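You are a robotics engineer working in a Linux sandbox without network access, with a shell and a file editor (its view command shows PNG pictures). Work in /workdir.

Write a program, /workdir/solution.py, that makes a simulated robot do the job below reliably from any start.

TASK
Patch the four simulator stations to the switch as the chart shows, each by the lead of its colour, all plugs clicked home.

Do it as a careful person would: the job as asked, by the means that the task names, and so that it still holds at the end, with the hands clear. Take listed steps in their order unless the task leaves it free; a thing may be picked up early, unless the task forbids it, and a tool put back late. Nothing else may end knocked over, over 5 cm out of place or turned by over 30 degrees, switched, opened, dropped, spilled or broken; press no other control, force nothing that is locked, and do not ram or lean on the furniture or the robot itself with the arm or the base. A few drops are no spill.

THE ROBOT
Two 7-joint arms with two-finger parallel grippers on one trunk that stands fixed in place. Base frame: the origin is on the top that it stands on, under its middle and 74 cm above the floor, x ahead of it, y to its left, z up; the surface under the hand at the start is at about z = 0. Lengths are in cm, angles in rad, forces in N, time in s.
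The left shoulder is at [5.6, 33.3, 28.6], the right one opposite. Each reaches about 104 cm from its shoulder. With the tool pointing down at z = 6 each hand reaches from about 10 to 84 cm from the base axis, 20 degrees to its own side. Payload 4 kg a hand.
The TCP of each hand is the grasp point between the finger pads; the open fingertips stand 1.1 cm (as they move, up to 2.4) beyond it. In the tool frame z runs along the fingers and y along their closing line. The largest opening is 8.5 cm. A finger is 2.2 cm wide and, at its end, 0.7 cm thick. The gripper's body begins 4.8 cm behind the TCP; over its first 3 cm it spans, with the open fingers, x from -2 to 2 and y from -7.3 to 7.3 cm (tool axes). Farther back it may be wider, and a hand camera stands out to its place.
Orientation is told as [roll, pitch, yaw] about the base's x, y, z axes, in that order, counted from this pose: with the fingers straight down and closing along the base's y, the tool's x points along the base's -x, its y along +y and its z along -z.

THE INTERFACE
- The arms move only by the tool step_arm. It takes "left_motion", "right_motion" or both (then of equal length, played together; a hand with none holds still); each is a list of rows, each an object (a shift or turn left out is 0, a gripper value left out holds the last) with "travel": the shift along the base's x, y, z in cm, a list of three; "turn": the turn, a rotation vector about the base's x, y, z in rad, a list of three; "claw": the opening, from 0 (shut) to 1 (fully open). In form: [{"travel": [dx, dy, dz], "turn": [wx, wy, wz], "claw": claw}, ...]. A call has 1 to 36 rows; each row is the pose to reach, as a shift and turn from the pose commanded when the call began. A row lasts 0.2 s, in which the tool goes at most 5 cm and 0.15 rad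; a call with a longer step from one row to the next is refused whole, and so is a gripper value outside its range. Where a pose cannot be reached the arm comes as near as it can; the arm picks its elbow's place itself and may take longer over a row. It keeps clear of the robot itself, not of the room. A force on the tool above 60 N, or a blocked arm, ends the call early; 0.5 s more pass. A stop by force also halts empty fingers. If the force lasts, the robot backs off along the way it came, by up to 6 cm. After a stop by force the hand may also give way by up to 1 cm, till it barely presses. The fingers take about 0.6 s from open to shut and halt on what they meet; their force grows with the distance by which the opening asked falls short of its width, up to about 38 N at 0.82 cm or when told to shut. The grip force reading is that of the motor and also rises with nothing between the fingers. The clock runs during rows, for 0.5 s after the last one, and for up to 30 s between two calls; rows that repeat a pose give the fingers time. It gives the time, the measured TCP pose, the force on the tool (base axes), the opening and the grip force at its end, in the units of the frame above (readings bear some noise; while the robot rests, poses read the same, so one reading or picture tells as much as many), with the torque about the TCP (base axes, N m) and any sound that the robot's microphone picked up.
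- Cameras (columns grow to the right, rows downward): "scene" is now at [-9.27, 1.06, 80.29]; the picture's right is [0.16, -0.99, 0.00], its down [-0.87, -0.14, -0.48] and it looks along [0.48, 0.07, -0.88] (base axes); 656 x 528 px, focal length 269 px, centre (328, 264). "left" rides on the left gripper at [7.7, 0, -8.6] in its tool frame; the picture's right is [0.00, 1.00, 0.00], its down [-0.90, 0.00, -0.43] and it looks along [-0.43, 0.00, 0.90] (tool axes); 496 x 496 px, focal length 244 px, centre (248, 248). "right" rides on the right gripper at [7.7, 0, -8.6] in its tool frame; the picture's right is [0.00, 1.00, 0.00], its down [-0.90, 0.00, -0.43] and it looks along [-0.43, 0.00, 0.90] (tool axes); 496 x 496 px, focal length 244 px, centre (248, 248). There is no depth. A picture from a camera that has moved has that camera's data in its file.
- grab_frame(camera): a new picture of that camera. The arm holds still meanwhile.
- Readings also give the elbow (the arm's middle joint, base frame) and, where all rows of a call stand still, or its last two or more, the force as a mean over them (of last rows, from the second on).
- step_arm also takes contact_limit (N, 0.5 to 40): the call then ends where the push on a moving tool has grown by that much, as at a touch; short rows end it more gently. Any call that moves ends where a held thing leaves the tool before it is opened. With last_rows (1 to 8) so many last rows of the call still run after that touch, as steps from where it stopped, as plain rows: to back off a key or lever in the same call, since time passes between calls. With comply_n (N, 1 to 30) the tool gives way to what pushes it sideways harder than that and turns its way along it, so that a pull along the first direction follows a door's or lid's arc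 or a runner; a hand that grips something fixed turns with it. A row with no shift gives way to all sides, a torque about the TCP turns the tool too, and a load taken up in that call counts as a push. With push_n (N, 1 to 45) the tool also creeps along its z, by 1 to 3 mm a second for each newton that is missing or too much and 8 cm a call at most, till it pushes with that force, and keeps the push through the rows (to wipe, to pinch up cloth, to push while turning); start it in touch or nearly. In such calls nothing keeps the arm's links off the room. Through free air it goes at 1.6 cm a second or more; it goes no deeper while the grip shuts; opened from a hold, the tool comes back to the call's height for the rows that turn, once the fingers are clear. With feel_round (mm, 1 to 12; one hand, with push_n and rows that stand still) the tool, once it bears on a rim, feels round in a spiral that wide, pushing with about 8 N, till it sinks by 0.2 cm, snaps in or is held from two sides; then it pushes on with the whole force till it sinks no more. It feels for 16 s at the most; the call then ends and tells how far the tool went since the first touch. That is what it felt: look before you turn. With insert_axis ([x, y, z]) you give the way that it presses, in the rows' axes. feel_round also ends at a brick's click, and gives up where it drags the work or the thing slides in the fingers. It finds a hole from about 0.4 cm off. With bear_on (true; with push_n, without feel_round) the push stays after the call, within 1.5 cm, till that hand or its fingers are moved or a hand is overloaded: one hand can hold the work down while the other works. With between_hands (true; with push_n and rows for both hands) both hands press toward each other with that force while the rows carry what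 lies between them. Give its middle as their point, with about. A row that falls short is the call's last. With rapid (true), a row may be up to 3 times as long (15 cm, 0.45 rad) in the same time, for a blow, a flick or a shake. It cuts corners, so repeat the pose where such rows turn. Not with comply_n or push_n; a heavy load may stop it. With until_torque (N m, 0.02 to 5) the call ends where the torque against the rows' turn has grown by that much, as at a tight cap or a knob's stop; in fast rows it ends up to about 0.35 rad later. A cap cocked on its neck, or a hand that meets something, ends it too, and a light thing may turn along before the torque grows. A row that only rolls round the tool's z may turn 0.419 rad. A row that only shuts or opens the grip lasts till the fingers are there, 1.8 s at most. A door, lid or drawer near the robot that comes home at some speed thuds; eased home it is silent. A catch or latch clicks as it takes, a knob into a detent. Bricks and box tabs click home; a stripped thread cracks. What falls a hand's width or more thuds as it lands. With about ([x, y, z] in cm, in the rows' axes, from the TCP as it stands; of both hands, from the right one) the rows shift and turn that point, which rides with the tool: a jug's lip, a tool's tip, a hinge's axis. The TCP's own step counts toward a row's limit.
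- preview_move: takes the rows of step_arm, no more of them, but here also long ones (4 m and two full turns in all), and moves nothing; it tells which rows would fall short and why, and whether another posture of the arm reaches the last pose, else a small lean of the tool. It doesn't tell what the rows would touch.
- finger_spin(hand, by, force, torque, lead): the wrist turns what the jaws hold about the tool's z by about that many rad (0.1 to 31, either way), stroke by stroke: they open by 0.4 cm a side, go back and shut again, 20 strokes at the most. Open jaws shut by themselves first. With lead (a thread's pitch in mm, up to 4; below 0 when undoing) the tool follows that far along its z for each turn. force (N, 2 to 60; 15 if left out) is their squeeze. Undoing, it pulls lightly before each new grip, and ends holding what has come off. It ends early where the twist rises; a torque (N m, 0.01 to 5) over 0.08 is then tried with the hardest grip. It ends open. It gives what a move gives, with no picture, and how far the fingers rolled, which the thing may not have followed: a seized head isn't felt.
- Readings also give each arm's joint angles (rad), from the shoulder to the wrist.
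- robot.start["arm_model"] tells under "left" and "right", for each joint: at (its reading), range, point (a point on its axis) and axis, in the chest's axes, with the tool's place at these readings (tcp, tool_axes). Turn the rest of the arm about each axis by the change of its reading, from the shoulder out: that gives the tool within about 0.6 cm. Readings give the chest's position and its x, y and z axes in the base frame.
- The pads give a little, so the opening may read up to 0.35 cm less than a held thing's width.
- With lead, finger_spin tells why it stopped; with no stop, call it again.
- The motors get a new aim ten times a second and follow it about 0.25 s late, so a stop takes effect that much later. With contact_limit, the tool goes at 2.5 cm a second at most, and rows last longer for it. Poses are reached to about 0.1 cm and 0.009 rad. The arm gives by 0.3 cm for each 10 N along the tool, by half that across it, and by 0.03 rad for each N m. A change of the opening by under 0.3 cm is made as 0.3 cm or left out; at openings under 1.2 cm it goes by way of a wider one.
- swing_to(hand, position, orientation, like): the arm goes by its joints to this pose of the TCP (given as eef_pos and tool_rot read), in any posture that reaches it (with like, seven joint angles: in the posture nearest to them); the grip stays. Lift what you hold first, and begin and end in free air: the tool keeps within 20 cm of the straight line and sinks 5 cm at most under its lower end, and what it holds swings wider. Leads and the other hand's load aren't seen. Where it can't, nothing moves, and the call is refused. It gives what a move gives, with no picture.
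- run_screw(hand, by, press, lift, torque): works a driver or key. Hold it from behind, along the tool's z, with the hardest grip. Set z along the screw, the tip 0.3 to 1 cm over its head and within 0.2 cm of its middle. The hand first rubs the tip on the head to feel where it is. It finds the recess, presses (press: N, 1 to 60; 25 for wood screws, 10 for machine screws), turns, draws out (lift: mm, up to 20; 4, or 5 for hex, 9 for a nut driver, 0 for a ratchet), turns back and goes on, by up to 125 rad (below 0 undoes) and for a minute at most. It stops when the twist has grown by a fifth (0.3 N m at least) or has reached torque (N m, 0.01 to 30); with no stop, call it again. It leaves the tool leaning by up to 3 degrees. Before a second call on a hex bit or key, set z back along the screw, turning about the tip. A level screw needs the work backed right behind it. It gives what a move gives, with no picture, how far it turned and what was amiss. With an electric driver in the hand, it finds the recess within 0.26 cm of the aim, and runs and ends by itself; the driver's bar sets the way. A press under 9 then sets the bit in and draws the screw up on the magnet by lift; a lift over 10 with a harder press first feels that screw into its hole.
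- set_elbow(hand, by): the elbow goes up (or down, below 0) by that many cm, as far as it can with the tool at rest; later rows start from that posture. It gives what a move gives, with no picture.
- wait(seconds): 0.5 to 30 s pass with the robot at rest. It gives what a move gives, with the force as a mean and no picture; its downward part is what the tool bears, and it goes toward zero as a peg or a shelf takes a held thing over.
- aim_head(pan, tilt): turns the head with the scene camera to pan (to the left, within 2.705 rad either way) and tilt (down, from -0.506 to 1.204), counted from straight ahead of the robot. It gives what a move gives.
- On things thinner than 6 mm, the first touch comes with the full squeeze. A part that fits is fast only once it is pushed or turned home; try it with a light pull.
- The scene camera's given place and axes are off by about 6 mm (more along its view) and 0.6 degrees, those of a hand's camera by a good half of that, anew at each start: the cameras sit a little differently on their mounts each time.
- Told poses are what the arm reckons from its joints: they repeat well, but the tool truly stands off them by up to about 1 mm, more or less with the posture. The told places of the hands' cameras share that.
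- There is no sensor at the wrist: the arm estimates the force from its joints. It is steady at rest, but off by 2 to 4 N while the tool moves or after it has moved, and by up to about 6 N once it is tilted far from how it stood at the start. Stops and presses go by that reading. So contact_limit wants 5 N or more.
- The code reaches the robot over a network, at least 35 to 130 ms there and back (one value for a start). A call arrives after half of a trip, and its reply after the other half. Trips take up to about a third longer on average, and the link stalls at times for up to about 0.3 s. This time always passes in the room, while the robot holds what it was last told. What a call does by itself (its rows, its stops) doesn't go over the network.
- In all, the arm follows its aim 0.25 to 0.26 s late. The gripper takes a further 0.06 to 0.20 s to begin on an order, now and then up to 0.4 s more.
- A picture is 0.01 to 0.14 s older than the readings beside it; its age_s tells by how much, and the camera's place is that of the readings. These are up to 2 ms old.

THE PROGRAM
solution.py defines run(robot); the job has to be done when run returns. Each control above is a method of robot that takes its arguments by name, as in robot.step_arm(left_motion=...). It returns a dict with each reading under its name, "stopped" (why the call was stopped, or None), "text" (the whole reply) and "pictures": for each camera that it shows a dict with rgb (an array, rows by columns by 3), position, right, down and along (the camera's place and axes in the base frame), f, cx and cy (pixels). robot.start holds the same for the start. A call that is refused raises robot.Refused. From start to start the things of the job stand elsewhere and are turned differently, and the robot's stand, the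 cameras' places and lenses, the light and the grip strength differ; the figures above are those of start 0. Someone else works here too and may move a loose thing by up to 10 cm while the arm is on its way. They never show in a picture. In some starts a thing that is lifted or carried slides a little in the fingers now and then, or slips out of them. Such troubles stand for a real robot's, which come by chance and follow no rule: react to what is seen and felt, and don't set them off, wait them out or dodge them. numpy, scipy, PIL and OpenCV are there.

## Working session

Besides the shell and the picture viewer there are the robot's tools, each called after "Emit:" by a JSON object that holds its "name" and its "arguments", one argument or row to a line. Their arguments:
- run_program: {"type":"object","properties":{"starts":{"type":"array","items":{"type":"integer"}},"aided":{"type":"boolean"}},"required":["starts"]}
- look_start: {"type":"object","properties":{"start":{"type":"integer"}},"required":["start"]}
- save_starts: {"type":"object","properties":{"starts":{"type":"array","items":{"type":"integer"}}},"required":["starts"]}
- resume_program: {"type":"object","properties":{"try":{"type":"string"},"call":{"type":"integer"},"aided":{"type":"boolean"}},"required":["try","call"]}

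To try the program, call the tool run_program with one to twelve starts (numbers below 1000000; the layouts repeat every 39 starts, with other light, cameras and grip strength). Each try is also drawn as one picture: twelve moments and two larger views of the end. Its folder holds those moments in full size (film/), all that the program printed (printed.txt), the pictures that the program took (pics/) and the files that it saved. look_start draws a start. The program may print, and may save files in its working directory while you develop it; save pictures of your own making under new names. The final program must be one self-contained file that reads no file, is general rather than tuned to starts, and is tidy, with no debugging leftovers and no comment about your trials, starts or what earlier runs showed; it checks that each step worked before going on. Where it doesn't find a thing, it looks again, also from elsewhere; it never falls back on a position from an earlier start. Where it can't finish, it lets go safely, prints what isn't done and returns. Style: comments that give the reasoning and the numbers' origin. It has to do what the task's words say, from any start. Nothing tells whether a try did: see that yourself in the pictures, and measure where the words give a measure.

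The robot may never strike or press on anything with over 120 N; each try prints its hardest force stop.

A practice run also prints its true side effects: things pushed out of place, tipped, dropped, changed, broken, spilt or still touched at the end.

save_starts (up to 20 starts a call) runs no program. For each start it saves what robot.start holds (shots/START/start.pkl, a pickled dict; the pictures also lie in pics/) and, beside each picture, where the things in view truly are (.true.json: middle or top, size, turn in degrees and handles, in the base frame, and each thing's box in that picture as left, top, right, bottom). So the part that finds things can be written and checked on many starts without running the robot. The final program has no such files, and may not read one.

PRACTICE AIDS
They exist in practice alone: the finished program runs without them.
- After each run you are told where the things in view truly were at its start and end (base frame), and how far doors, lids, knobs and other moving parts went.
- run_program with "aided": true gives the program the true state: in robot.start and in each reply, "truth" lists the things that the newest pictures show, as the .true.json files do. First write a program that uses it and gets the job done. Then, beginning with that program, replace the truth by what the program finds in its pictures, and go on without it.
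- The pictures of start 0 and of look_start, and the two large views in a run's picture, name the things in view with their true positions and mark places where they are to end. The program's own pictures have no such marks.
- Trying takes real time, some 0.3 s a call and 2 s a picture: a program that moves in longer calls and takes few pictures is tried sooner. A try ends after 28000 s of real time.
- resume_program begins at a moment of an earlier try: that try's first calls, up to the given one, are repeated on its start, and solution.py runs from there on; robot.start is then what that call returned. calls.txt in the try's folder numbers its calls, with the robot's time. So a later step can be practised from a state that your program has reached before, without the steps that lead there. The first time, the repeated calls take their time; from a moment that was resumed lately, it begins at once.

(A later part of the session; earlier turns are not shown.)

```bash
cd /workdir && cat src/d_arm.py src/h_bench.py
```

```text
# ---------------------------------------------------------------- driving an arm

CAMERA_IN_TOOL = np.array([7.7, 0.0, -8.6])
PARKED = np.array([-1.6, 0.45, -1.0, 1.5, 0.4, 1.4, 2.3])   # elbow out, hand high beside the rail
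SNAG_FORCE = 15                 # well over the force reading's drift, and harmless to a cord
TUG_FORCE = 11                  # a cord pulled harder than this can unlatch its plug


class View:
    """A picture and the pose of its camera; a hand's picture also knows the hand's pose and opening."""

    def __init__(self, picture, mount=np.eye(4), tool=None, opening=None):
        axes = np.c_[picture["right"], picture["down"], picture["along"]]
        self.rgb = np.ascontiguousarray(picture["rgb"], np.uint8)
        self.told = pose(picture["position"], Rotation.from_matrix(axes).as_matrix())
        self.camera = self.told @ mount
        self.focal = picture["f"]
        self.centre = np.array([picture["cx"], picture["cy"]]) - 0.5
        self.tool, self.opening = tool, opening

    def project(self, points, camera=None):
        camera = self.camera if camera is None else camera
        local = (points - camera[:3, 3]) @ camera[:3, :3]
        return self.centre + self.focal * local[..., :2] / np.maximum(local[..., 2:], 0.1)

    def rays(self, pixels):
        local = (np.asarray(pixels) - self.centre) / self.focal
        return unit(local @ self.camera[:3, :2].T + self.camera[:3, 2])

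    def at_height(self, pixels, z):
        rays = self.rays(pixels)
        return self.camera[:3, 3] + rays * (z - self.camera[2, 3]) / np.minimum(rays[..., 2:], -1e-3)

    def scale_at(self, point):
        """Pixels to the cm."""
        return self.focal / max((point - self.camera[:3, 3]) @ self.camera[:3, 2], 0.1)

    def sample(self, points, image=None):
        """The picture's values at a grid of points; 0 outside it."""
        pixels = np.clip(self.project(points), -9, 2000).astype(np.float32)
        return cv2.remap(self.rgb if image is None else image, pixels[..., 0], pixels[..., 1], cv2.INTER_LINEAR)

    @cached_property
    def colours(self):
        return colour_strengths(self.rgb)

    @cached_property
    def unhidden(self):
        """1 where the camera's own hand can't be in the way."""
        mask = np.ones(self.rgb.shape[:2], np.uint8)
        if self.tool is not None:
            gap = self.opening / 2
            tip = FINGER_REACH - 1.3 * (self.opening / FULL_OPENING) ** 2
            # Finger, its joint, the links and the palm, as boxes (low and high corner) in the tool's frame.
            boxes = [((-1.2, gap, -2.5), (1.2, gap + 1.2, tip + 0.1)),
                     ((-1.4, gap + 0.1, -4.0), (1.5, gap + 3.2, tip - 4.1)),
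                     ((-2.0, 0.6, -8.0), (2.0, 7.3, tip - 6.0))]
            for low, high in boxes + [((-2.2, -2.0, -8.0), (2.2, 2.0, -5.5))]:
                for side in (1, -1):
                    corners = np.array(list(product(*zip(low, high)))) * [1, side, 1]
                    pixels = self.project(placed(self.tool, corners))
                    cv2.fillConvexPoly(mask, cv2.convexHull(np.clip(pixels, -3000, 3000).astype(np.int32)), 0)
        return mask


class Arm:
    """One arm: its latest readings and its moves."""

    def __init__(self, robot, side):
        self.robot, self.side = robot, side
        self.linkage = Linkage(robot.start["arm_model"][side], np.array(robot.start["chest position"]))
        self.mount = np.eye(4)      # the camera's true pose in the frame of its told one
        self.rail = None            # the rail as this arm has measured it
        self.parked = False
        self.trail = []             # the poses that its rows have passed
        self.snaps = 0              # heard during its calls: a latch snaps as it takes
        self.heard_pop = False      # a plug pops as it leaves its port
        self.read(robot.start)

    def read(self, reply):
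        axes = Rotation.from_euler("xyz", reply[self.side + "_tool_rot"]).as_matrix() @ TOOL_DOWN
        self.tool = pose(reply[self.side + "_eef_pos"], axes)
        self.joints = np.array(reply[self.side + "_joint angles"])
        self.opening = reply[self.side + "_gripper_width"]
        self.force = np.array(reply[self.side + "_force"])
        return self.listen(reply)

    def listen(self, reply):
        sounds = " ".join(line for line in reply["text"].splitlines() if line.startswith("heard"))
        self.snaps += sounds.count("snap")
        self.heard_pop |= "pop" in sounds
        return reply

    def play(self, rows, **options):
        try:
            return self.read(self.robot.step_arm(**{self.side + "_motion": rows}, **options))
        except self.robot.Refused as refusal:
            raise Setback(f"a move was refused: {refusal}") from None

    def rows_through(self, waypoints, pace):
        """Poses for successive rows, gathering and losing speed gently.

        A row goes up to 3.2 cm and 0.12 rad.  No joint turns by over 0.17 rad in one:
        at about 0.21 it lags, and the elbow leaves the way that was checked.
        """
        way, lengths, q = [self.tool], [], self.joints[None]
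        for start, end in zip([self.tool, *waypoints], waypoints):
            count = steps_between(start, end, 3.2, 0.12)
            for k in range(1, count + 1):
                last, goal = way[-1], blend(start, end, k / count)
                change = self.linkage.step(q, goal, 1e-3)[0] - self.linkage.step(q, last, 1e-3)[0]
                q = q + self.linkage.step(q, goal, 1e-3)[0]
                way.append(goal)
                lengths.append(max(np.linalg.norm(goal[:3, 3] - last[:3, 3]) / 3.2, np.abs(change).max() / 0.17,
                                   np.linalg.norm(turn_between(last, goal)) / 0.12, 1e-6))
        marks = np.r_[0, np.cumsum(lengths)]
        count = int(np.ceil(marks[-1] / pace)) + (2 if marks[-1] > 0.3 * pace else 0)
        speeds = np.minimum(np.minimum(np.arange(count) + 1, count - np.arange(count)), 3)
        poses = []
        for done in np.cumsum(speeds) / speeds.sum() * marks[-1]:
            leg = min(np.searchsorted(marks, done) - 1, len(lengths) - 1)
            poses.append(blend(way[leg], way[leg + 1], (done - marks[leg]) / lengths[leg]))
        return np.array(poses)

    def rows_to(self, poses):
        """Rows count from the present pose; past half a turn, they go on the same way round."""
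        rows, turned = [], np.zeros(3)
        for goal in poses:
            short = turn_between(self.tool, goal)
            turned = min(short, short - 2 * np.pi * unit(short + 1e-9), key=lambda each: np.linalg.norm(each - turned))
            rows.append({"travel": list(goal[:3, 3] - self.tool[:3, 3]), "turn": list(turned)})
        return rows

    def can_follow(self, waypoints):
        """The robot's own verdict on a way."""
        poses = [blend(a, b, share) for a, b in zip([self.tool, *waypoints], waypoints) for share in (0.5, 1.0)]
        try:
            return "fall short" not in self.robot.preview_move(**{self.side + "_motion": self.rows_to(poses)})["text"]
        except self.robot.Refused:
            return False

    def move(self, waypoints, pace=1.0, **options):
        """Straight ways through the waypoints.  Raises Touch where a contact_limit ends the move."""
        self.parked = False
        poses, opening = self.rows_through(waypoints, pace), self.opening
        while len(poses):
            part = poses[:24]                           # under half a turn a call
            stopped = self.play(self.rows_to(part), **options)["stopped"]
            misses = (np.linalg.norm(part[:, :3, 3] - self.tool[:3, 3], axis=1)
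                      + 10 * np.linalg.norm(turn_between(part, self.tool), axis=1))
            done = misses.argmin() + 1 if stopped else len(part)
            self.trail += list(poses[:done])
            poses = poses[done:]
            if stopped and "left the tool" in stopped and self.opening > opening - 0.1:
                continue                                # the fingers still hold: it was a cord that they had brushed
            if stopped:
                raise (Touch if "as was asked" in stopped else Setback)(f"the {self.side} arm was {stopped}")
            if not self.is_at(part[-1], 0.8, 0.08):
                raise Setback(f"the {self.side} arm fell short of its way")

    def feels_something(self, waypoints, force, pace=1.0):
        """Move till the end, or till the force has grown by so much; tells which."""
        try:
            self.move(waypoints, pace, contact_limit=force)
        except Touch:
            return True
        return False

    def press_down(self, force=45):
        """Push straight down till a latch snaps or the force is reached; then ease off.

        The arm gives like a spring of 15 to 30 N a cm, and rows count from the
        pose asked: so it goes in short steps, and takes back what it didn't sink.
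        """
        height, step, snaps = self.tool[2, 3], 0.25, self.snaps
        for _ in range(20):
            if self.snaps > snaps or self.force[2] > force:
                break
            stopped = self.play([{"travel": [0, 0, -step]}] * 2)["stopped"]
            height = self.tool[2, 3] if stopped else height - step
        self.play([{"travel": [0, 0, self.tool[2, 3] - height]}] * 2)

    def is_held_sideways(self):
        """The tool follows nearly all of a small sideways wiggle, unless what it holds stands in a hole."""
        stroke, relief, ends = 0.8 * self.tool[:3, 1], np.clip(self.force[2] / 20, 0, 0.5) * Z, []
        for travel in (relief + stroke / 2, -stroke, stroke / 2):
            self.play([{"travel": list(travel)}] * 2)
            ends.append(self.tool[:3, 3])
        return (ends[0] - ends[1]) @ stroke < 0.45 * stroke @ stroke

    def is_at(self, goal, distance, angle):
        return (np.linalg.norm(goal[:3, 3] - self.tool[:3, 3]) < distance
                and np.linalg.norm(turn_between(self.tool, goal)) < angle)

    def set_opening(self, opening):
        self.play([{"claw": opening / FULL_OPENING}])

    def swing(self, postures, goal=None):
        """By the joints through the postures, in pieces short enough to stay on the way that was checked.

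        Tells whether the robot has made all the pieces; it may know of no way for one.
        """
        self.parked = False
        start = self.joints
        for i, posture in enumerate(postures):
            count = int(np.abs(posture - start)[:6].max() / 1.0) + 1
            for k in range(1, count + 1):
                like = start + (posture - start) * k / count
                last = goal is not None and i == len(postures) - 1 and k == count
                target = goal if last else self.linkage.forward(like[None])[0][0]
                angles = Rotation.from_matrix(target[:3, :3] @ TOOL_DOWN).as_euler("xyz")
                try:
                    reply = self.read(self.robot.swing_to(hand=self.side, position=list(target[:3, 3]),
                                                          orientation=list(angles), like=list(like)))
                except self.robot.Refused:
                    return False
                if reply["stopped"]:
                    raise Setback(f"the {self.side} arm was stopped: {reply['stopped']}")
            start = posture
        return True

    def picture(self):
        reply = self.listen(self.robot.grab_frame(camera=self.side))
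        return View(reply["pictures"][self.side], self.mount, self.tool, self.opening)


def eye_of(tools):
    return tools[..., :3, :3] @ CAMERA_IN_TOOL + tools[..., :3, 3]


def viewing_pose(target, distance, heading, tilt=(0.0, 0.0)):
    """A tool pose whose camera has the target 14 degrees off the fingers' line, where they never hide it."""
    axes = turn(np.r_[tilt, 0.0]) @ turn(heading * Z) @ TOOL_DOWN
    return pose(target - axes @ (CAMERA_IN_TOOL + distance * np.array([-0.24, 0.0, 0.97])), axes)

# ---------------------------------------------------------------- getting about the bench

class Bench:
    """What is known of the bench, and the moves through free air."""

    def __init__(self, robot):
        self.robot = robot
        self.arms = [Arm(robot, "right"), Arm(robot, "left")]
        self.rail = None
        self.chart = None
        self.filled = {}            # port: colour of the lead that has clicked into it

    def other(self, arm):
        return self.arms[arm is self.arms[0]]

    def room(self, arm, other_joints=None):
        other = self.other(arm)
        chart = chart_face(self.rail, 6.5, 0.0) if self.chart is None else self.chart       # cautious until measured
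        return Room(self.rail if arm.rail is None else arm.rail, chart, self.filled, arm.linkage,
                    other.linkage, other.joints if other_joints is None else other_joints)

    # ---- in and out among the cords

    def level_shifts(self, tool):
        """Ways out from under the leads' arches; rising there, the hand would hook one."""
        front = (placed(tool, HAND_BALLS[:, :3])[:, 0] + HAND_BALLS[:, 3]).max()
        depth = min(front - self.rail[0, 3] + ARCH_REACH, 15)
        if not self.filled or depth < 2 or tool[2, 3] > ARCH_HEIGHT:
            return []
        return [share * depth * (aside - X) for share in (1, 0.7, 0.4) for aside in (0, 0.3 * Z, 0.4 * Y, -0.4 * Y)]

    @staticmethod
    def rising_shifts(tool, height=18.0):
        rise = min(height - tool[2, 3], 10)
        return [rise * way for way in (Z, Z - 0.6 * X, -tool[:3, 2], Z / 2)] if rise > 2 else []

    def free_ways(self, arm, joints, tool, shifts):
        """(pose, posture) at the end of each straight way that is free, or no tighter than its start."""
        if not len(shifts):
            return []
        room, goals = self.room(arm), shifted(tool, np.array(shifts))
        grace = max(0.15 - room.slack(joints[None])[0], 0)
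        postures, slack = room.trace(np.tile(joints, (len(goals), 1)), [goals], grace=grace)
        return list(zip(goals[slack > 0], postures[slack > 0]))

    def back_away(self, arm, shifts):
        """Take the first free one of the ways; where a cord holds the hand back, return and take another."""
        start, tried = arm.tool, []
        for goal, _ in self.free_ways(arm, arm.joints, start, shifts):
            way = unit(goal[:3, 3] - start[:3, 3])
            if all(way @ other < 0.96 for other in tried):
                if not arm.feels_something([goal], TUG_FORCE):
                    return
                arm.feels_something([start], SNAG_FORCE)
                tried.append(way)

    def withdraw(self, arm, upward=False):
        """Into free air: on the level as the hand came in, or upward where its own cord now lies in that way."""
        if upward:
            back = -arm.tool[:3, 2]
            self.back_away(arm, [far * unit(way) for far in (10, 5) for way in (back, back + Z, Z, back - X, Z - X)])
            self.back_away(arm, self.rising_shifts(arm.tool, ARCH_HEIGHT + 4))
        else:
            self.back_away(arm, self.level_shifts(arm.tool))
            self.back_away(arm, self.rising_shifts(arm.tool))

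    def travel(self, arm, posture, goal=None):
        """Go to a posture.  A swing feels nothing, so near the cords the hand goes on by guarded, straight moves."""
        room, way_in = self.room(arm), []
        if goal is not None and room.slack(posture[None], aloft=True)[0] < 0:
            for shifts in (self.level_shifts, self.rising_shifts):
                for outer in self.free_ways(arm, posture, goal, shifts(goal))[:1]:
                    way_in, (goal, posture) = [goal] + way_in, outer
        for variant in range(4):
            way = room.swings(arm.joints, posture, variant)
            if way is not None and arm.swing(way, goal):
                if way_in:
                    arm.move(way_in, contact_limit=SNAG_FORCE)
                return
            if variant % 2:             # the tight place may be where the arm is
                self.back_away(arm, [far * unit(way) for far in (8, 4)
                                     for way in (Z, Z - X, Z + Y, Z - Y, -arm.tool[:3, 2], -X, X, Y, -Y)])
        raise Setback(f"no free way for the {arm.side} arm")

    def park(self, arm):
        """Out of the other arm's way, with the wrist left as it is if that is shorter."""
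        if not arm.parked:
            flipped = PARKED * [1, 1, 1, 1, 1, -1, 1] - [0, 0, 0, 0, np.pi, 0, 0]
            options = np.array([PARKED, flipped, flipped + [0, 0, 0, 0, 5.6, 0, 0]])
            options[:, 6] = np.clip(arm.joints[6], -2.6, 2.6)
            self.travel(arm, options[np.argmin(swing_length(arm.joints, options))])
            arm.parked = True

    # ---- looking

    def is_open(self, points, eye):
        """Could a plug be at these points, and be seen there past the boxes and the mast?"""
        lines = points[:, None] + unit(eye - points)[:, None] * np.arange(0.5, 14, 0.7)[:, None]
        far = points[:, None] + (eye - points)[:, None] * np.linspace(0.1, 1, 10)[:, None]
        off_chart = (points - self.chart[:3, 3]) @ self.chart[:3, 2] > 1.2
        return off_chart & (gap_to_boxes(self.rail, lines).min(1) > 0) & (gap_to_balls(far, Room.MAST).min(1) > 0)

    def view_from(self, arm, goals, costs, apart_from=()):
        """A picture from the pose best reached clear of everything, 11 cm or more from some views; a list of one, or empty."""
        for view in apart_from:
            apart = np.linalg.norm(eye_of(goals) - view.camera[:3, 3], axis=1) > 11
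            goals, costs = goals[apart], costs[apart]
        if not len(goals):
            return []
        seeds = np.array([arm.joints, [0.3, 0.6, -0.3, 1.6, 0.2, 1.3, 2.0], [0.3, 0.6, -0.3, 1.6, 0.2, 1.3, -1.0]])
        goals, costs = np.repeat(goals, len(seeds), 0), np.repeat(costs, len(seeds))
        q, found = arm.linkage.solve(goals, np.resize(seeds, (len(goals), 7)))
        slack = self.room(arm, PARKED).slack(q, aloft=True)
        costs = costs + swing_length(arm.joints, q) - 0.5 * np.minimum(slack, 3)
        usable = np.flatnonzero(found & (slack > 0.5))
        for best in usable[np.argsort(costs[usable])][:7:3]:
            self.park(self.other(arm))
            try:
                self.travel(arm, q[best], goals[best])
            except Setback as setback:
                print(setback)
            else:
                return [arm.picture()]
        return []

    def view_of(self, arm, target, distance, headings, tilt=(0.0, 0.0), apart_from=()):
        """A view of a target; the hand may lean by 20 degrees more to get there."""
        leans = [(0, 0), (0.35, 0), (-0.35, 0), (0, 0.35), (0, -0.35)]
        goals = np.array([viewing_pose(target, distance, heading, np.add(tilt, lean))
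                          for heading in headings for lean in leans])
        return self.view_from(arm, goals, np.tile([0, 1, 1, 1, 1], len(headings)), apart_from)

    def look_at(self, arm, target):
        """Two views of a place, some 15 cm apart; fewer where the arm can't get there."""
        views, headings = [], (0, 0.4, -0.4, 0.8, -0.8)
        for tilt in sorted([(0.24, 0.08), (-0.24, -0.12)], key=lambda tilt: tilt[0] * (arm.tool[1, 3] - target[1])):
            views += (self.view_of(arm, target, 30, headings, tilt, views)
                      or self.view_of(arm, target, 37, headings, tilt, views))
        return views

    def look_across(self, arm, place, across):
        """A view of a place from 30 degrees or more toward either end of a direction; a list of one, or empty."""
        tilts = [far * np.array([np.cos(angle), np.sin(angle)]) for far in (0.4, 0.65) for angle in np.arange(8) * np.pi / 4]
        goals = np.array([viewing_pose(place, far, heading, tilt)
                          for far in (23, 29) for heading in (0, 0.8, -0.8) for tilt in tilts])
        sights = eye_of(goals) - place
        slants = np.abs(unit(sights) @ across)
        good = (slants > 0.5) & self.is_open(np.tile(place, (len(goals), 1)), place + sights)
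        return self.view_from(arm, goals[good], (0.15 * np.linalg.norm(sights, axis=1) - 4 * slants)[good])

    def look_level(self, arm, place, apart_from):
        """A view of a place from the front and under 40 degrees over the level; a list of one, or empty."""
        tilts = [far * np.array([np.sin(angle), -np.cos(angle)]) for far in (0.7, 0.85, 1.0, 1.2) for angle in (-0.5, -0.2, 0.2, 0.5)]
        goals = np.array([viewing_pose(place, far, heading, tilt)
                          for far in (22, 26) for heading in 0.8 * np.arange(-3, 4) for tilt in tilts])
        sights = eye_of(goals) - place
        slopes = unit(sights)[:, 2]
        good = (slopes > 0.3) & (slopes < 0.65)
        return self.view_from(arm, goals[good], (0.25 * np.linalg.norm(sights, axis=1) + 8 * slopes)[good], apart_from)

    def find_rail(self):
        """The rail's rough place, from the head; if it isn't seen, from other angles."""
        self.rail = glimpse_rail(View(self.robot.start["pictures"]["scene"]))
        for pan in (0.2, 0.7, -0.4):
            if self.rail is None:
                self.robot.aim_head(pan=pan, tilt=1.0)
                self.rail = glimpse_rail(View(self.robot.grab_frame(camera="scene")["pictures"]["scene"]))
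        if self.rail is None:
            raise Setback("the switch was not found")

    def survey(self, arm):
        """Measure the rail with this arm's camera, and that camera's mount with it; gives the views."""
        stations, middle, switch = placed(self.rail, [(0, y, BOX_TOP) for y in (-13, -5, 5)])
        sights = [(middle, 25, (0, 0.2, -0.2)), (stations, 21, (0.75, 0.6)), (switch, 21, (-0.75, -0.6))]
        for distance in (0, 3, 7):
            views = []
            for target, far, headings in sights:
                views += (self.view_of(arm, target, far + distance, headings)
                          or self.view_of(arm, middle, far + distance + 4, headings))
            rail = align_rail(views[0], self.rail) if len(views) > 1 else None
            found = rail is not None and calibrate(views, rail)
            if found:
                arm.mount, arm.rail = found
                self.rail = arm.rail
                return views
        raise Setback(f"the {arm.side} camera could not measure the ports")

    def study_chart(self, arm, views):
        """Where the chart stands, and {colour: its two ports}; more views are added until it is legible."""
        for y, height, far in ((-12, 15, 27), (-2, 15, 27), (-20, 13, 25), (6, 13, 25), (-8, 16, 34), (-8, 10, 24)):
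            target = placed(self.rail, [9 + CHART_SLOPE * height, y, height])
            views = views + self.view_of(arm, target, far, (0, 0.2, -0.2), (0, -0.4))
            chart = locate_chart(views, arm.rail) if len(views) > 4 else None
            patches = chart is not None and read_chart(chart_rows(views, chart), port_labels(views, arm.rail))
            if patches:
                self.chart = chart
                return patches
        raise Setback("the chart could not be read")
```

Emit:
{"name": "resume_program", "arguments": {
  "try": "044_start162",
  "call": 464
}}

```text
start 162: the program ran to its end; ended at 1363 s after 121 calls; force stops 0; side effects: net lead purple b is still touched; picture: runs/047_start162/film.png
truly, at the start (base frame, cm): red patch lead middle [27.0, 30.8, 0.4]; red network plug middle [25.6, 17.3, 0.7], turned 179.0 degrees; red network plug middle [29.4, 17.2, 0.7], turned -177.0 degrees; yellow patch lead middle [22.7, -13.8, 0.3]; yellow network plug middle [25.3, -0.4, 0.7], turned -20.0 degrees; yellow network plug middle [29.2, -1.8, 0.7], turned -20.0 degrees; green patch lead middle [22.4, 30.4, 0.3]; green network plug middle [15.3, 18.6, 0.7], turned 159.0 degrees; green network plug middle [19.1, 17.2, 0.7], turned 157.0 degrees; purple patch lead middle [17.4, -3.7, 0.3]; purple network plug middle [17.4, 10.0, 0.7], turned -9.0 degrees; purple network plug middle [21.5, 9.3, 0.7], turned -9.0 degrees; patch chart middle [55.6, 10.4, 13.3], turned -89.0 degrees
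truly, at the end (base frame, cm): red patch lead middle [35.2, 16.5, 8.0]; red network plug middle [36.7, 3.9, 6.8], turned 90.0 degrees; red network plug middle [36.7, 17.8, 6.8], turned 90.0 degrees; yellow patch lead middle [39.9, 11.4, 8.5]; yellow network plug middle [36.7, 24.6, 6.8], turned 90.0 degrees; yellow network plug middle [36.7, -1.8, 6.8], turned 91.0 degrees; green patch lead middle [34.7, 7.7, 8.2]; green network plug middle [36.7, -7.4, 6.8], turned 90.0 degrees; green network plug middle [36.7, 11.0, 6.8], turned 90.0 degrees; purple patch lead middle [35.2, 5.5, 10.2]; purple network plug middle [36.7, 21.2, 6.9], turned 91.0 degrees; purple network plug middle [32.8, -13.1, 8.5], turned -91.0 degrees; orange cloth middle [29.7, -40.3, 1.9], its own corners [[22.6, -34.1, 2.8], [27.4, -40.0, 0.1], [25.6, -46.3, 0.1], [36.6, -33.2, 0.1]], 27% lying open; small spray bottle middle [31.6, -57.0, 5.0], turned -90.0 degrees; lens brush middle [24.9, -57.0, 4.8], turned -90.0 degrees; swab tube middle [38.3, -57.0, 4.0], turned -90.0 degrees
1362.9 #122 v33 END filled [0, 1, 2, 4, 5, 6, 7] setbacks 3
```

```bash
cd /workdir && cut -c1-260 runs/047_start162/log.txt
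```

```text
1023.5 #7 v3 look_for purple left ['[30.05  6.16  0.63] nose[ 0.38 -0.92  0.  ] roll-0'] T[] (1.2s)
1023.5 #7 v3 way_to_port none (0.7s)
1023.5 #7 v3 LOOP [[25.0, 21.0, 44.0]]
1023.5 #7 v3 way_to_spot left plug[30.  6.] port None lean 80 roll -0.00 cost 4.1 [25.28 10.11  0.65] nose[-0.71 -0.71  0.  ] roll0 way[-1.18  0.    0.  ] (0.9s)
1036.2 #11 v4 look_again [30.03  6.17  0.64] nose[ 0.39 -0.92  0.  ] roll-0 mis 0.14/0.06 (0.5s)
1039.8 #13 v5 look_again [30.03  6.2   0.64] nose[ 0.4  -0.92 -0.  ] roll-0 mis 0.15/0.05 (0.7s)
1043.0 #15 v5 grip w 1.41 tip[ 0.02 -0.   -0.12] lean79.9 (1.2s)
1056.4 #16 v5     step_arm {'contact_limit': 15} stopped in row 12 (left hand): the force on the tool changed by as much as was asked; the commanded pose now lies on the row's line, as far along as the tool got [] ['F[ 2.  -2.  -8.6] at[26.82 15.38 31.57] w1.4
1056.4 #16 v5 SETBACK in lay_down : the left arm was stopped in row 12 (left hand): the force on the tool changed by as much as was asked; the commanded pose now lies on the row's line, as far along as the tool got  mis 0.15/0.05
1082.4 #22 v5 withdraw to [20.85  2.92 16.4 ] (0.0s)
1092.5 #28 v8 look_for purple left ['[29.9   6.32  0.72] nose[ 0.65 -0.76 -0.  ] roll90'] T[] (1.1s)
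1092.5 #28 v8 way_to_port none (0.5s)
1092.5 #28 v8 way_to_spot none (0.7s)
1092.5 #28 v8 way_to_port none (0.5s)
1092.5 #28 v8 LOOP [[25.0, 21.0, 44.0]]
1092.5 #28 v8 way_to_spot left plug[30.  6.] port None lean 100 roll 0.26 cost 8.6 [25.28 10.11  0.65] nose[-0.71 -0.71  0.  ] roll0 way[-1.51  0.    0.  ] (1.0s)
1109.6 #32 v9 look_again [29.85  6.34  0.74] nose[ 0.66 -0.75 -0.  ] roll0 mis 0.15/0.07 (0.7s)
1113.4 #34 v10 look_again [29.81  6.36  0.77] nose[ 0.67 -0.74 -0.01] roll1 mis 0.17/0.09 (0.9s)
1116.8 #36 v10 grip w 1.44 tip[ 0.06 -0.    0.01] lean99.7 (1.7s)
1130.2 #37 v10     step_arm {'contact_limit': 15} stopped in row 12 (left hand): the force on the tool changed by as much as was asked; the commanded pose now lies on the row's line, as far along as the tool got [] ['F[-0.9 -0.9 -2.4] at[26.7  14.38 32.45] w1.
1130.2 #37 v10 SETBACK in lay_down : the left arm was stopped in row 12 (left hand): the force on the tool changed by as much as was asked; the commanded pose now lies on the row's line, as far along as the tool got  mis 0.17/0.09
1144.0 #39 v10     step_arm {'contact_limit': 8} stopped in row 3 (left hand): the force on the tool changed by as much as was asked; the commanded pose now lies on the row's line, as far along as the tool got [] ['F[ 0.  -2.4 -1.6] at[29.67  5.55  3.97] w1.41
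1156.2 #43 v10 withdraw to [19.53  5.53 17.48] (0.0s)
1170.5 #50 v13 look_for purple left ['[30.05  6.42  0.84] nose[ 0.67 -0.74  0.04] roll26'] T[] (1.1s)
1185.3 #60 v18 cord_line purple n 32 [[28.5, 8.1, 0.8], [29.4, 11.0, 3.1], [31.4, 14.1, 4.8], [34.1, 16.7, 4.1], [34.3, 19.7, 2.0], [34.4, 23.4, 0.5], [35.2, 27.1, 1.3], [37.4, 30.1, 1.8]] (3.2s)
1185.3 #60 v18 cord_line red n 41 [[36.8, 17.6, 9.7], [37.7, 19.9, 11.2], [36.5, 23.2, 9.7], [34.3, 24.4, 6.9], [33.2, 22.6, 3.5], [33.2, 19.4, 1.7], [33.4, 17.6, 5.0], [34.7, 16.7, 8.1], [35.9, 13.5, 10.0], [36.5, 10.0, 11.9], [37.2, 6.2, 11.8]] (3.3s)
1185.3 #60 v18 cord_line yellow n 13 [[36.8, 24.4, 9.7], [35.4, 22.2, 11.9], [33.1, 19.0, 11.6], [30.4, 16.7, 13.2]] (1.5s)
1185.3 #60 v18 cord_line green n 41 [[36.8, 10.8, 9.7], [36.5, 13.5, 11.8], [35.9, 16.3, 9.2], [34.0, 17.9, 6.2], [32.6, 15.5, 4.0], [32.3, 11.6, 3.6], [33.1, 8.0, 4.8], [34.5, 5.0, 7.1], [35.8, 2.1, 9.5], [36.7, -1.5, 10.9], [36.8, -5.3, 11.9]] (3.3s)
1185.3 #60 v18 cord_holds 56 (8.1s)
1185.3 #60 v18 pull [28.98 10.74  0.49] nose[0.24 0.75 0.61] roll0 lean 80 to [24.75 15.49  2.55] (0.0s)
1226.8 #70 v18 withdraw to [22.07 15.5  16.02] (0.0s)
1226.8 #70 v18 pull_cord pulled T[] (11.7s)
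1240.5 #79 v22     swing_to {'hand': 'left'} None ['heard: thud'] []
1247.6 #85 v25 look_for purple left ['[28.03 -5.14  0.85] nose[ 0.76 -0.65 -0.03] roll-41'] T[] (3.6s)
1247.6 #85 v25 LOOP [[25.0, 21.0, 44.0]]
1247.6 #85 v25 way_to_port left plug[28. -5.] port 8 lean 70 roll -0.41 cost 11.2 [-1. -0.] way[-2.51  0.    0.  ] (1.8s)
1262.3 #90 v26 look_again [28.03 -5.1   0.83] nose[ 0.76 -0.65 -0.03] roll-42 mis 0.22/0.11 (0.7s)
1266.0 #92 v27 look_again [28.   -5.07  0.84] nose[ 0.77 -0.63 -0.05] roll-44 mis 0.22/0.11 (1.1s)
1271.3 #96 v27 grip w 1.31 tip[ 0.  -0.   0.1] lean69.7 (1.9s)
1271.3 #96 v27 SETBACK in onward_route : as it is held, the purple plug can't reach a port  mis 0.22/0.11
1283.8 #100 v27 withdraw to [17.86 -3.16 15.22] (0.0s)
1293.9 #107 v30 look_for purple left ['[28.   -4.84  0.84] nose[ 0.72 -0.69  0.01] roll44'] T[] (1.0s)
1293.9 #107 v30 LOOP [[25.0, 21.0, 44.0]]
1293.9 #107 v30 way_to_port left plug[28. -5.] port 8 lean 62 roll 0.41 cost 15.1 [-1. -0.] way[-2.27  0.    0.  ] (1.5s)
1293.9 #107 v30 LOOP [[25.0, 21.0, 44.0]]
1293.9 #107 v30 way_to_spot left plug[28. -5.] port None lean 80 roll 0.41 cost 11.1 [21.82 -7.4   0.65] nose[-0.38 -0.92  0.  ] roll0 way[-1.17  0.    0.  ] (2.8s)
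1312.1 #111 v31 look_again [28.01 -4.83  0.82] nose[ 0.73 -0.68 -0.01] roll38 mis 0.20/0.12 (0.5s)
1315.6 #113 v32 look_again [27.92 -4.81  0.93] nose[ 0.71 -0.7   0.04] roll40 mis 0.22/0.12 (0.7s)
1320.7 #117 v32 grip w 1.41 tip[ 0.04 -0.    0.3 ] lean62.3 (1.3s)
1320.7 #118 v32 onward_route port 8 seat[-1. -0.] run 4.0 way[-2.26  0.    0.  ] (0.1s)
1342.1 #120 v33 check_hold tip[ 0.02 -0.05  0.3 ] lean62.3 mis 0.06/0.03 at [25.22 20.53 44.01] T[] (0.1s)
1362.9 #122 v33 CAP
1362.9 #122 v33 END filled [0, 1, 2, 4, 5, 6, 7] setbacks 3
```

```bash
cd /workdir && cat src/e_rail.py src/f_chart.py src/g_plug.py
```

```text
# ---------------------------------------------------------------- seeing the rail and the chart

PORT_HALF = np.array([0.45, 0.63])          # of a port's dark window: across the row, along it


def plane_grid(frame, forward, leftward, per_cm, height=0.0):
    """Points of a frame's x-y plane as seen from the robot: far rows first, left columns first."""
    xs = np.arange(forward[1], forward[0] - 1e-6, -1 / per_cm)
    ys = np.arange(leftward[1], leftward[0] - 1e-6, -1 / per_cm)
    return placed(frame, np.stack(np.broadcast_arrays(xs[:, None], ys, height), -1))


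def grey(rgb):
    return rgb.astype(np.float32).mean(-1)


def port_points(rail):
    return placed(rail, [(0, y, BOX_TOP) for y in PORT_OFFSETS])


def glimpse_rail(view):
    """The rail to about 2 cm, from afar: a navy block with a row of white boxes on its right."""
    grid = plane_grid(np.eye(4), (15, 70), (-70, 80), 2, BOX_TOP)
    colours = view.sample(grid) / np.median(view.rgb.reshape(-1, 3), 0).clip(1)
    navy = np.clip((colours[..., 2] - colours[..., :2].max(-1)) / (colours.sum(-1) + 0.3), 0, 0.1) * 10
    block = ndimage.uniform_filter(navy, (18, 32))
    beside = np.roll(ndimage.uniform_filter(colours.min(-1), (12, 40)), -44, 1)
    score = block * np.clip(beside, 0, 1)
    best = np.unravel_index(score.argmax(), score.shape)
    if score[best] < 0.25:
        return None
    # The block's front face shows too, so its middle lies about on the row of ports.
    return pose([grid[best][0], grid[best][1] - PORT_OFFSETS[2], 0], np.eye(3))


def _window_edge(half_rows, half_columns, per_cm):
    """A picture of the distance in cm from a port window's edge, below 0 inside."""
    rows, columns = np.mgrid[-half_rows:half_rows + 1, -half_columns:half_columns + 1] / per_cm
    return np.maximum(np.abs(rows) - PORT_HALF[0], np.abs(columns) - PORT_HALF[1]).astype(np.float32)


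def _edges(view, grid, per_cm):
    """Edge strength; glare can make a window lighter than its box, but its edges stay."""
    image = np.log(view.sample(grid, grey(view.rgb)) + 25)
    edges = ndimage.gaussian_gradient_magnitude(image, 0.06 * per_cm)
    return (edges * ndimage.minimum_filter(view.sample(grid, view.unhidden), 7)).astype(np.float32)


def align_rail(view, rail):
    """The rail to a few mm, by the row of dark windows in the white stations; None if that isn't seen."""
    per_cm, reach, rim = 8, 5, 1.5
    pattern = np.tanh(_window_edge(round(rim * per_cm), round(rim * per_cm), per_cm) / 0.25)
    best_score, best = 0.62, None
    for yaw in np.arange(-0.2, 0.21, 0.02):
        turned, scores = rail @ pose([0, 0, 0], turn(yaw * Z)), 0
        for y in PORT_OFFSETS[SWITCH_PORTS:]:
            grid = plane_grid(turned, (-rim - reach, rim + reach), (y - rim - reach, y + rim + reach), per_cm, BOX_TOP)
            scores += cv2.matchTemplate(view.sample(grid, grey(view.rgb)), pattern, cv2.TM_CCOEFF_NORMED) / STATIONS
        _, score, _, (column, row) = cv2.minMaxLoc(scores)
        if score > best_score:
            best_score, best = score, turned @ pose([reach - row / per_cm, reach - column / per_cm, 0], np.eye(3))
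    return best


def spot_ports(view, rail, reach):
    """{port: its middle in the picture} for the open ports seen within reach of where they should be."""
    per_cm, found = 25, {}
    pattern = np.exp(-(_window_edge(20, 24, per_cm) / 0.11) ** 2)
    for port, y in enumerate(PORT_OFFSETS):
        grid = plane_grid(rail, (-0.8 - reach, 0.8 + reach), (y - 0.96 - reach, y + 0.96 + reach), per_cm, BOX_TOP)
        scores = cv2.matchTemplate(_edges(view, grid, per_cm), pattern, cv2.TM_CCOEFF_NORMED)
        _, score, _, (column, row) = cv2.minMaxLoc(scores)
        if score > 0.48:
            top = np.where(scores > score - 0.03, scores - score + 0.03, 0)
            row, column = ndimage.center_of_mass(top)
            found[port] = view.project(placed(rail, [reach - row / per_cm, y + reach - column / per_cm, BOX_TOP]))
    return found


def calibrate(views, rail):
    """The camera's mount and the rail's pose that explain the ports in all views; None if none does.

    The hand turns between the views, which tells a shifted camera from a shifted rail.
    """
    expected = np.array([0.4, 0.4, 0.4, 0.007, 0.007, 0.007])       # the mounts' stated scatter

    def unpack(x):
        return nudged(np.eye(4), x[:6]), rail @ pose([x[6], x[7], 0], turn(x[8] * Z))

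    def misfit(x):
        mount, moved = unpack(x)
        points = port_points(moved)
        pixels = [view.project(points[port], view.told @ mount) - pixel for view, port, pixel in sightings]
        return np.r_[np.ravel(pixels) / 0.5, x[:6] / expected]

    for reach in (1.0, 0.32):
        sightings = [(view, port, pixel) for view in views for port, pixel in spot_ports(view, rail, reach).items()]
        if len(sightings) < 4 * len(views):
            return None
        fit = least_squares(misfit, np.zeros(9), loss="soft_l1", x_scale=np.r_[expected, 0.4, 0.4, 0.01])
        mount, rail = unpack(fit.x)
        for view in views:
            view.camera = view.told @ mount
    return (mount, rail) if np.median(np.abs(fit.fun[:-6])) < 2 else None

# ---------------------------------------------------------------- reading the chart

# Hues in degrees (middle, half width).  The gaps leave out the orange cloth and the navy switch.
HUES = {"red": (359, 14), "yellow": (48, 12), "green": (138, 30), "purple": (272, 24)}


def colour_strengths(rgb):
    """{colour: picture of how far each pixel lies from grey toward it}, with the colour cast taken out."""
    image = rgb.astype(np.float32)
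    samples = image[::4, ::4].reshape(-1, 3)
    # Bench, wall, paper and stations are all neutral, and they fill most of the lighter half.
    light = np.median(samples[samples.min(1) >= np.percentile(samples.min(1), 55)], 0).clip(1)
    hue, saturation, value = np.moveaxis(cv2.cvtColor(image / light, cv2.COLOR_RGB2HSV), -1, 0)
    # Chroma mixes evenly at an edge; in the shade, as between the fingers, it is made up for the lost light.
    chroma = saturation * value * 0.45 / np.clip(value, 0.2, 0.45)
    return {name: chroma * (np.abs((hue - middle + 180) % 360 - 180) < half) * (saturation > 0.16)
            for name, (middle, half) in HUES.items()}


def chart_face(rail, foot, yaw):
    """The chart's frame: x up its slope from the bench, y along it, z out of its face."""
    return rail @ pose([foot, -8.0, 0], turn(yaw * Z) @ turn((np.arctan(CHART_SLOPE) - np.pi / 2) * Y))


def locate_chart(views, rail):
    """The plane on which the views' prints fall together; None if they do on none."""
    greys = [cv2.GaussianBlur(grey(view.rgb), (0, 0), 1.2) for view in views]

    def agreement(foot, yaw):
        grid = plane_grid(chart_face(rail, foot, yaw), (6, 22), (-13, 13), 3)
        seen = [(view.sample(grid, image), view.sample(grid, view.unhidden) > 0) for view, image in zip(views, greys)]
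        pairs = [(a[both], b[both]) for (a, in_a), (b, in_b) in combinations(seen, 2) for both in [in_a & in_b]
                 if both.sum() > 400]
        return np.average([np.corrcoef(a, b)[0, 1] for a, b in pairs], weights=[len(a) for a, _ in pairs]) if pairs else 0

    foot, yaw = 10.0, 0.0
    for feet, yaws in ((np.arange(-5, 5.1, 0.5), (-0.08, 0, 0.08)), (np.arange(-0.6, 0.7, 0.15), np.arange(-0.08, 0.09, 0.016))):
        score, foot, yaw = max((agreement(foot + a, yaw + b), foot + a, yaw + b) for a in feet for b in yaws)
    return chart_face(rail, foot, yaw) if score > 0.7 else None


def lettering(view, grid):
    """The light print on the dark plate in the grid's middle, cut out at a fixed size; None if it is partly hidden."""
    patch = view.sample(grid, grey(view.rgb))
    seen = view.sample(grid, view.unhidden) > 0
    if seen.mean() < 0.7:
        return None
    dark = patch < np.percentile(patch[seen], (10, 97)).mean()
    labels, _ = ndimage.label(dark & seen)
    rows, columns = labels.shape
    middle = labels[rows // 3:-rows // 3, columns // 4:-columns // 4]
    if not middle.any():
        return None
    plate = np.zeros(labels.shape, np.uint8)
    cv2.fillConvexPoly(plate, cv2.convexHull(cv2.findNonZero(np.uint8(labels == np.bincount(middle[middle > 0]).argmax()))), 1)
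    _, marks, boxes, _ = cv2.connectedComponentsWithStats(np.uint8(~dark & ndimage.binary_erosion(plate, iterations=2)))
    # Slivers of the plate's light surround are lower or thinner than letters.
    letters = np.isin(marks, np.flatnonzero((boxes[:, 3] > rows / 8) & (boxes[:, 4] > 1.5 * boxes[:, 3]))[1:])
    if not letters.any() or (ndimage.binary_dilation(letters, iterations=4) & ~seen).any():
        return None
    left, top, width, height = cv2.boundingRect(np.uint8(letters))
    cut = cv2.resize(patch[top:top + height, left:left + width], (64, 16), interpolation=cv2.INTER_AREA)
    cut = cv2.GaussianBlur(cut, (0, 0), 1.0).ravel()
    return unit(cut - cut.mean())


def port_labels(views, rail):
    """For each port the cut-outs of its digit or its station's name, printed on the box behind it."""
    labels = []
    for port, y in enumerate(PORT_OFFSETS):
        behind, half = ((1.0, 3.35), 1.3) if port < SWITCH_PORTS else ((1.6, 4.2), 2.4)
        grid = plane_grid(rail, behind, (y - half, y + half), 20, BOX_TOP)
        labels.append([cut for view in views for cut in [lettering(view, grid)] if cut is not None])
    return labels


def chart_rows(views, chart):
    """{colour: (cut-outs of the digit left of its stripe, cut-outs of the name right of it)}."""
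    grid, rows = plane_grid(chart, (0, 28), (-32, 32), 6), {}
    for view in views:
        for colour, strength in view.colours.items():
            _, _, boxes, _ = cv2.connectedComponentsWithStats(np.uint8(view.sample(grid, strength) > 0.15))
            for left, top, width, height, area in boxes[1:]:
                # A whole stripe is about 17 cm long and level.
                if 14 * 6 < width < 20 * 6 and area > 0.6 * width * height:
                    up, start, end = 28 - (top + height / 2) / 6, 32 - left / 6, 32 - (left + width) / 6
                    for cuts, span in zip(rows.setdefault(colour, ([], [])), ((start, start + 6.5), (end - 15.5, end))):
                        cut = lettering(view, plane_grid(chart, (up - 2.0, up + 3.0), span, 10))
                        cuts += [] if cut is None else [cut]
    return rows


def read_chart(rows, labels):
    """{colour: (switch port, station port)} by matching print with print; None if any match is in doubt."""
    if len(rows) != STATIONS or not all(labels) or not all(all(row) for row in rows.values()):
        return None
    ports = []
    for side, among in enumerate((range(SWITCH_PORTS), range(SWITCH_PORTS, len(PORT_OFFSETS)))):
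        likeness = np.array([[np.max(np.array(row[side]) @ np.array(labels[port]).T) for port in among]
                             for row in rows.values()])
        best, second = np.sort(likeness, 1)[:, :-3:-1].T
        chosen = likeness.argmax(1)
        if len(set(chosen)) < STATIONS or (best < 0.6).any() or (best - second < 0.08).any():
            return None
        ports.append([among[i] for i in chosen])
    return dict(zip(rows, zip(*ports)))

# ---------------------------------------------------------------- seeing the plugs

def _ring(x, radius):
    return [(x, radius * np.cos(a), radius * np.sin(a)) for a in np.arange(8) * np.pi / 4]


_CORNERS = np.array(list(product((-1, 1), repeat=3)))
# Convex parts of a plug, as points in its frame; the boot's edges are rounded by 2 mm.
BOOT = np.vstack([_CORNERS * (BOOT_HALF - 0.17 * (1 - keep)) for keep in np.eye(3)])
RELIEF = np.array(_ring(-BOOT_HALF[0], 0.52) + _ring(-BOOT_HALF[0] - RELIEF_LENGTH, 0.27))
STUB = np.array(_ring(-BOOT_HALF[0], CORD_RADIUS) + _ring(-BOOT_HALF[0] - 2.0, CORD_RADIUS))
NOSE = _CORNERS * [NOSE_LENGTH / 2, 0.65, 0.4] + (BOOT_HALF[0] + NOSE_LENGTH / 2) * X
COLOURED = 0.12                 # a lead's strength is 0.3 to 0.9, the bench's under 0.05
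FREE = np.array([2.0, 2.0, 2.0, 1.0, 1.0, 1.0])         # how far a fit may stray from its guess

Sighting = namedtuple("Sighting", "pose misfit unfilled")


def _inside(view, points, pixels):
    """How far each pixel lies inside the outline of a convex part, in pixels."""
    outline = view.project(points)
    outline = outline[cv2.convexHull(outline.astype(np.float32), returnPoints=False)[:, 0]]
    edges = np.roll(outline, -1, 0) - outline
    normals = unit(np.c_[-edges[:, 1], edges[:, 0]] + 1e-9)
    return (pixels @ normals.T - (outline * normals).sum(1)).min(1)


def _covered(view, plug, pixels):
    """How far each pixel would have the plug's colour; seen from the front, the nose hides some of it."""
    depth = np.max([_inside(view, placed(plug, part), pixels) for part in (BOOT, RELIEF, STUB)], 0)
    if (view.camera[:3, 3] - plug[:3, 3]) @ plug[:3, 0] > BOOT_HALF[0]:
        depth = np.minimum(depth, -_inside(view, placed(plug, NOSE), pixels))
    return 0.5 + 0.5 * np.tanh(depth / max(1.0, view.scale_at(plug[:3, 3]) / 12))


def _evidence(view, colour, plug):
    """Pixels round the plug, how far each has its colour, and their weights; None if it is mostly hidden."""
    scale = view.scale_at(plug[:3, 3])
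    stride = int(scale / 12) + 1
    outline = view.project(placed(plug, np.vstack([BOOT, RELIEF])))
    low, high = np.int_(outline.min(0) - 0.9 * scale), np.int_(outline.max(0) + 0.9 * scale)
    size = np.array(view.rgb.shape[1::-1])
    if (low < -0.9 * scale).any() or (high > size + 0.9 * scale).any():
        return None
    low, high = np.maximum(low, 0), np.minimum(high, size)
    pixels = np.mgrid[low[0]:high[0]:stride, low[1]:high[1]:stride].reshape(2, -1).T
    at = pixels[:, 1], pixels[:, 0]
    strength = view.colours[colour][at]
    own = strength > COLOURED
    others = np.any([image[at] > COLOURED for name, image in view.colours.items() if name != colour], 0)
    known = (view.unhidden[at] > 0) & ~others
    if known[_covered(view, plug, pixels) > 0.5].mean() < 0.5:
        return None
    full = 0.85 * np.percentile(strength[own], 60) if own.any() else 1.0
    return pixels, np.minimum(strength / full, 1), (known | own) * stride / 12


def _shares(plug, view, pixels, filled, weights):
    """The shares of the boot's outline that are unfilled or spill over, and that are unfilled."""
    covered = _covered(view, plug, pixels)
    near = _inside(view, placed(plug, BOOT), pixels) > -0.35 * view.scale_at(plug[:3, 3])
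    errors = np.array([np.abs(covered - filled), np.maximum(covered - filled, 0)])
    return errors @ (weights * near) / (covered @ (weights * near) + 1e-6)


def fit_plug(views, colour, guess, leeway=FREE, rounds=2):
    """The pose whose outline best fills the colour in the views; None if no view shows the place.

    The misfit is the worst view's share of the outline that is unfilled or spills over.
    A cord behind the plug also spills over, so the unfilled share is given by itself, too.
    """
    plug = guess

    def misfit(change):
        moved = nudged(guess, change)
        errors = [weights * (_covered(view, moved, pixels) - filled) for view, pixels, filled, weights in seen]
        return np.r_[np.concatenate(errors), 0.15 * change / leeway]

    change = np.zeros(6)
    for _ in range(rounds):
        seen = [(view, *found) for view in views for found in [_evidence(view, colour, plug)] if found]
        if not seen:
            return None
        change = least_squares(misfit, change + 1e-3, x_scale=0.2, max_nfev=14, ftol=1e-3).x
        plug = nudged(guess, change)
    return Sighting(plug, *np.max([_shares(plug, *evidence) for evidence in seen], 0))


def unfilled_share(view, colour, plug):
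    """How much of a plug's outline lacks its colour in a view; None if the view doesn't show the place."""
    found = _evidence(view, colour, plug)
    return found and _shares(plug, view, *found)[1]


def showing(views, colour, plug):
    """The views that show a plug at this pose."""
    return [view for view in views for share in [unfilled_share(view, colour, plug)] if share is not None and share < 0.3]


def _thick_places(views, colour, is_open):
    """Points where all views that can see them show the colour as thick as a boot, the likeliest first."""
    radii = [ndimage.distance_transform_edt(view.colours[colour] > COLOURED).astype(np.float32) for view in views]
    places = []
    for view, radius in zip(views, radii):
        smooth = ndimage.gaussian_filter(radius, 1.5)
        rows, columns = np.nonzero((smooth == ndimage.maximum_filter(smooth, 9)) & (radius > 2.9))
        for pixel in zip(columns, rows):
            points = view.at_height(np.array(pixel), np.arange(0.3, min(view.camera[2, 3] - 8, 24), 0.15)[:, None])
            votes, voters = 0, 0
            for other, other_radius in zip(views, radii):
                depth = (points - other.camera[:3, 3]) @ other.camera[:3, 2]
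                cm = other.sample(points[None], other_radius)[0] * depth / other.focal
                sees = (other.sample(points[None], other.unhidden)[0] > 0) & is_open(points, other.camera[:3, 3])
                votes = votes + sees * np.where((cm > 0.42) & (cm < 1.15), np.minimum(cm, 0.75), -1.0)
                voters = voters + sees
            votes = np.where(voters > 1, votes, 0)
            if len(points) and votes.max() > 1.0:
                places.append((votes.max(), points[votes > votes.max() - 0.03].mean(0)))
    kept = []
    for _, place in sorted(places, key=lambda item: -item[0]):
        if all(np.linalg.norm(place - other) > 1.2 for other in kept):
            kept.append(place)
    return kept


def _likely_noses(views, colour, place):
    """The nose's two likeliest directions: colour goes on behind the boot, and ends before it."""
    k = np.arange(300) + 0.5
    rise = 1 - k / 150
    noses = np.c_[np.sqrt(1 - rise ** 2)[:, None] * np.c_[np.cos(2.39996 * k), np.sin(2.39996 * k)], rise]
    along, signs = np.array([(-2.6, 1), (-2.1, 1), (-1.6, 1), (0.9, 1), (1.9, -1), (2.4, -1)]).T
    points = place + noses[:, None] * along[:, None]
    scores = sum(np.minimum(view.sample(points, cv2.GaussianBlur(view.colours[colour], (0, 0), 1)), 0.3) @ signs
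                 for view in views)
    best = noses[scores.argmax()]
    return best, noses[np.where(noses @ best < 0.7, scores, -np.inf).argmax()]


def find_plugs(views, colour, is_open):
    """The plugs of a colour that two or more views agree on, the surest first.

    is_open(points, eye) tells where a plug could be and be seen from the eye.
    """
    found = []
    for place in _thick_places(views, colour, is_open)[:6]:
        clear = [view for view in views if is_open(place[None], view.camera[:3, 3])[0]]
        guesses = [plug_pose(place, nose, unit(Z + 1e-3 * X - nose[2] * nose)) for nose in _likely_noses(clear, colour, place)]
        guesses = [pose(place, Rotation.from_matrix(guess[:3, :3]).as_matrix()) for guess in guesses]
        fits = [fit for guess in guesses for fit in [fit_plug(clear, colour, guess, rounds=1)] if fit]
        if fits:
            best = min(fits, key=lambda fit: fit.misfit).pose
            fits = [fit_plug(clear, colour, best @ pose([0, 0, 0], turn(roll * X))) for roll in (0, np.pi / 4)]
            found += sorted(filter(None, fits), key=lambda fit: fit.misfit)[:1]
    kept = []
    for fit in sorted(found, key=lambda fit: fit.misfit):
        place = fit.pose[:3, 3]
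        touching = fit.misfit < 0.42 and fit.unfilled < 0.13 and place[2] < 1.5     # twins spill over each other's outlines
        if ((fit.misfit < 0.3 or touching) and sum(is_open(place[None], view.camera[:3, 3])[0] for view in views) > 1
                and all(np.linalg.norm(place - other.pose[:3, 3]) > 1.1 for other in kept)):
            kept.append(fit)
    return kept


def lying_on(views, grid):
    """{(upper, lower): votes} for leads that cross on a fine grid of the bench; the lower one is seen cut in two."""
    votes = Counter()
    for view in views:
        pieces, near = {}, {}
        for colour, strength in view.colours.items():
            labels = ndimage.label(view.sample(grid, strength) > COLOURED, np.ones((3, 3)))[0]
            pieces[colour] = labels * (np.bincount(labels.ravel())[labels] > 40)        # specks are mixed colours
            near[colour] = ndimage.maximum_filter(pieces[colour] > 0, 13)
        for pair in combinations(pieces, 2):
            crossings, count = ndimage.label(near[pair[0]] & near[pair[1]])
            for crossing in range(1, count + 1):
                first, second = (len(set(pieces[colour][crossings == crossing]) - {0}) for colour in pair)
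                if min(first, second) > 0 and first != second:
                    votes[pair if first < second else pair[::-1]] += 1
    return votes


def other_leads_at(views, colour, points):
    """For a grid of points on the bench: does a lead of another colour lie there, and does any view tell?

    A cord on the bench shows at the same place in all views; one in the air doesn't.
    """
    bare, seen = False, False
    for view in views:
        others = np.max([image for name, image in view.colours.items() if name != colour], 0) > COLOURED
        sees = view.sample(points, view.unhidden) > 0
        bare |= sees & (view.sample(points, cv2.dilate(np.uint8(others), np.ones((7, 7)))) == 0)
        seen |= sees
    return seen & ~bare, seen


def cord_line(views, colour, plug, is_open):
    """Points 1 cm apart along a plug's cord, as far as the views show it.

    Many lines grow from the plug at once; those that keep nearest to the colour and bend least go on.
    """
    maps = []
    for view in views:
        own = view.colours[colour] > COLOURED
        covered = (np.max(list(view.colours.values()), 0) > COLOURED) & ~own
        distances = ndimage.distance_transform_edt(~own) - ndimage.distance_transform_edt(own)
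        maps.append((view, np.float32(distances), np.uint8(view.unhidden & ~covered)))
    rng = np.random.default_rng(0)
    lines = placed(plug, [(x - BOOT_HALF[0] - RELIEF_LENGTH, 0, 0) for x in (1, 0)])[None]
    costs, gaps = np.zeros(1), np.zeros(1)
    while lines.shape[1] < CORD_LENGTH - 2 and gaps[0] < 5:
        parents = rng.integers(len(lines), size=2500)
        last = lines[parents, -1] - lines[parents, -2]
        steps = unit(last + 0.3 * rng.normal(size=last.shape))
        points = np.maximum(lines[parents, -1] + steps, [-np.inf, -np.inf, CORD_RADIUS])
        misses = np.full((len(views), len(points)), 0.3)        # in cm; so much where a view can't tell
        for miss, (view, distances, known) in zip(misses, maps):
            sees = (view.sample(points[None], known)[0] > 0) & is_open(points, view.camera[:3, 3])
            off = view.sample(points[None], distances)[0] / view.scale_at(points.mean(0)) + CORD_RADIUS
            miss[sees] = np.clip(off[sees], 0, 0.7)
        totals = costs[parents] + misses.mean(0) + 0.15 * ((steps - last) ** 2).sum(1)
        order = np.argsort(totals)
        best = order[np.sort(np.unique(np.round(points[order] / 0.3), axis=0, return_index=True)[1])[:80]]
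        shown = (misses < 0.28).sum(0) > 1 + 2 * (misses > 0.6).sum(0)
        lines = np.concatenate([lines[parents[best]], points[best, None]], 1)
        costs, gaps = totals[best], np.where(shown, 0, gaps[parents] + 1)[best]
    return lines[0, 1:lines.shape[1] - int(gaps[0])]
```

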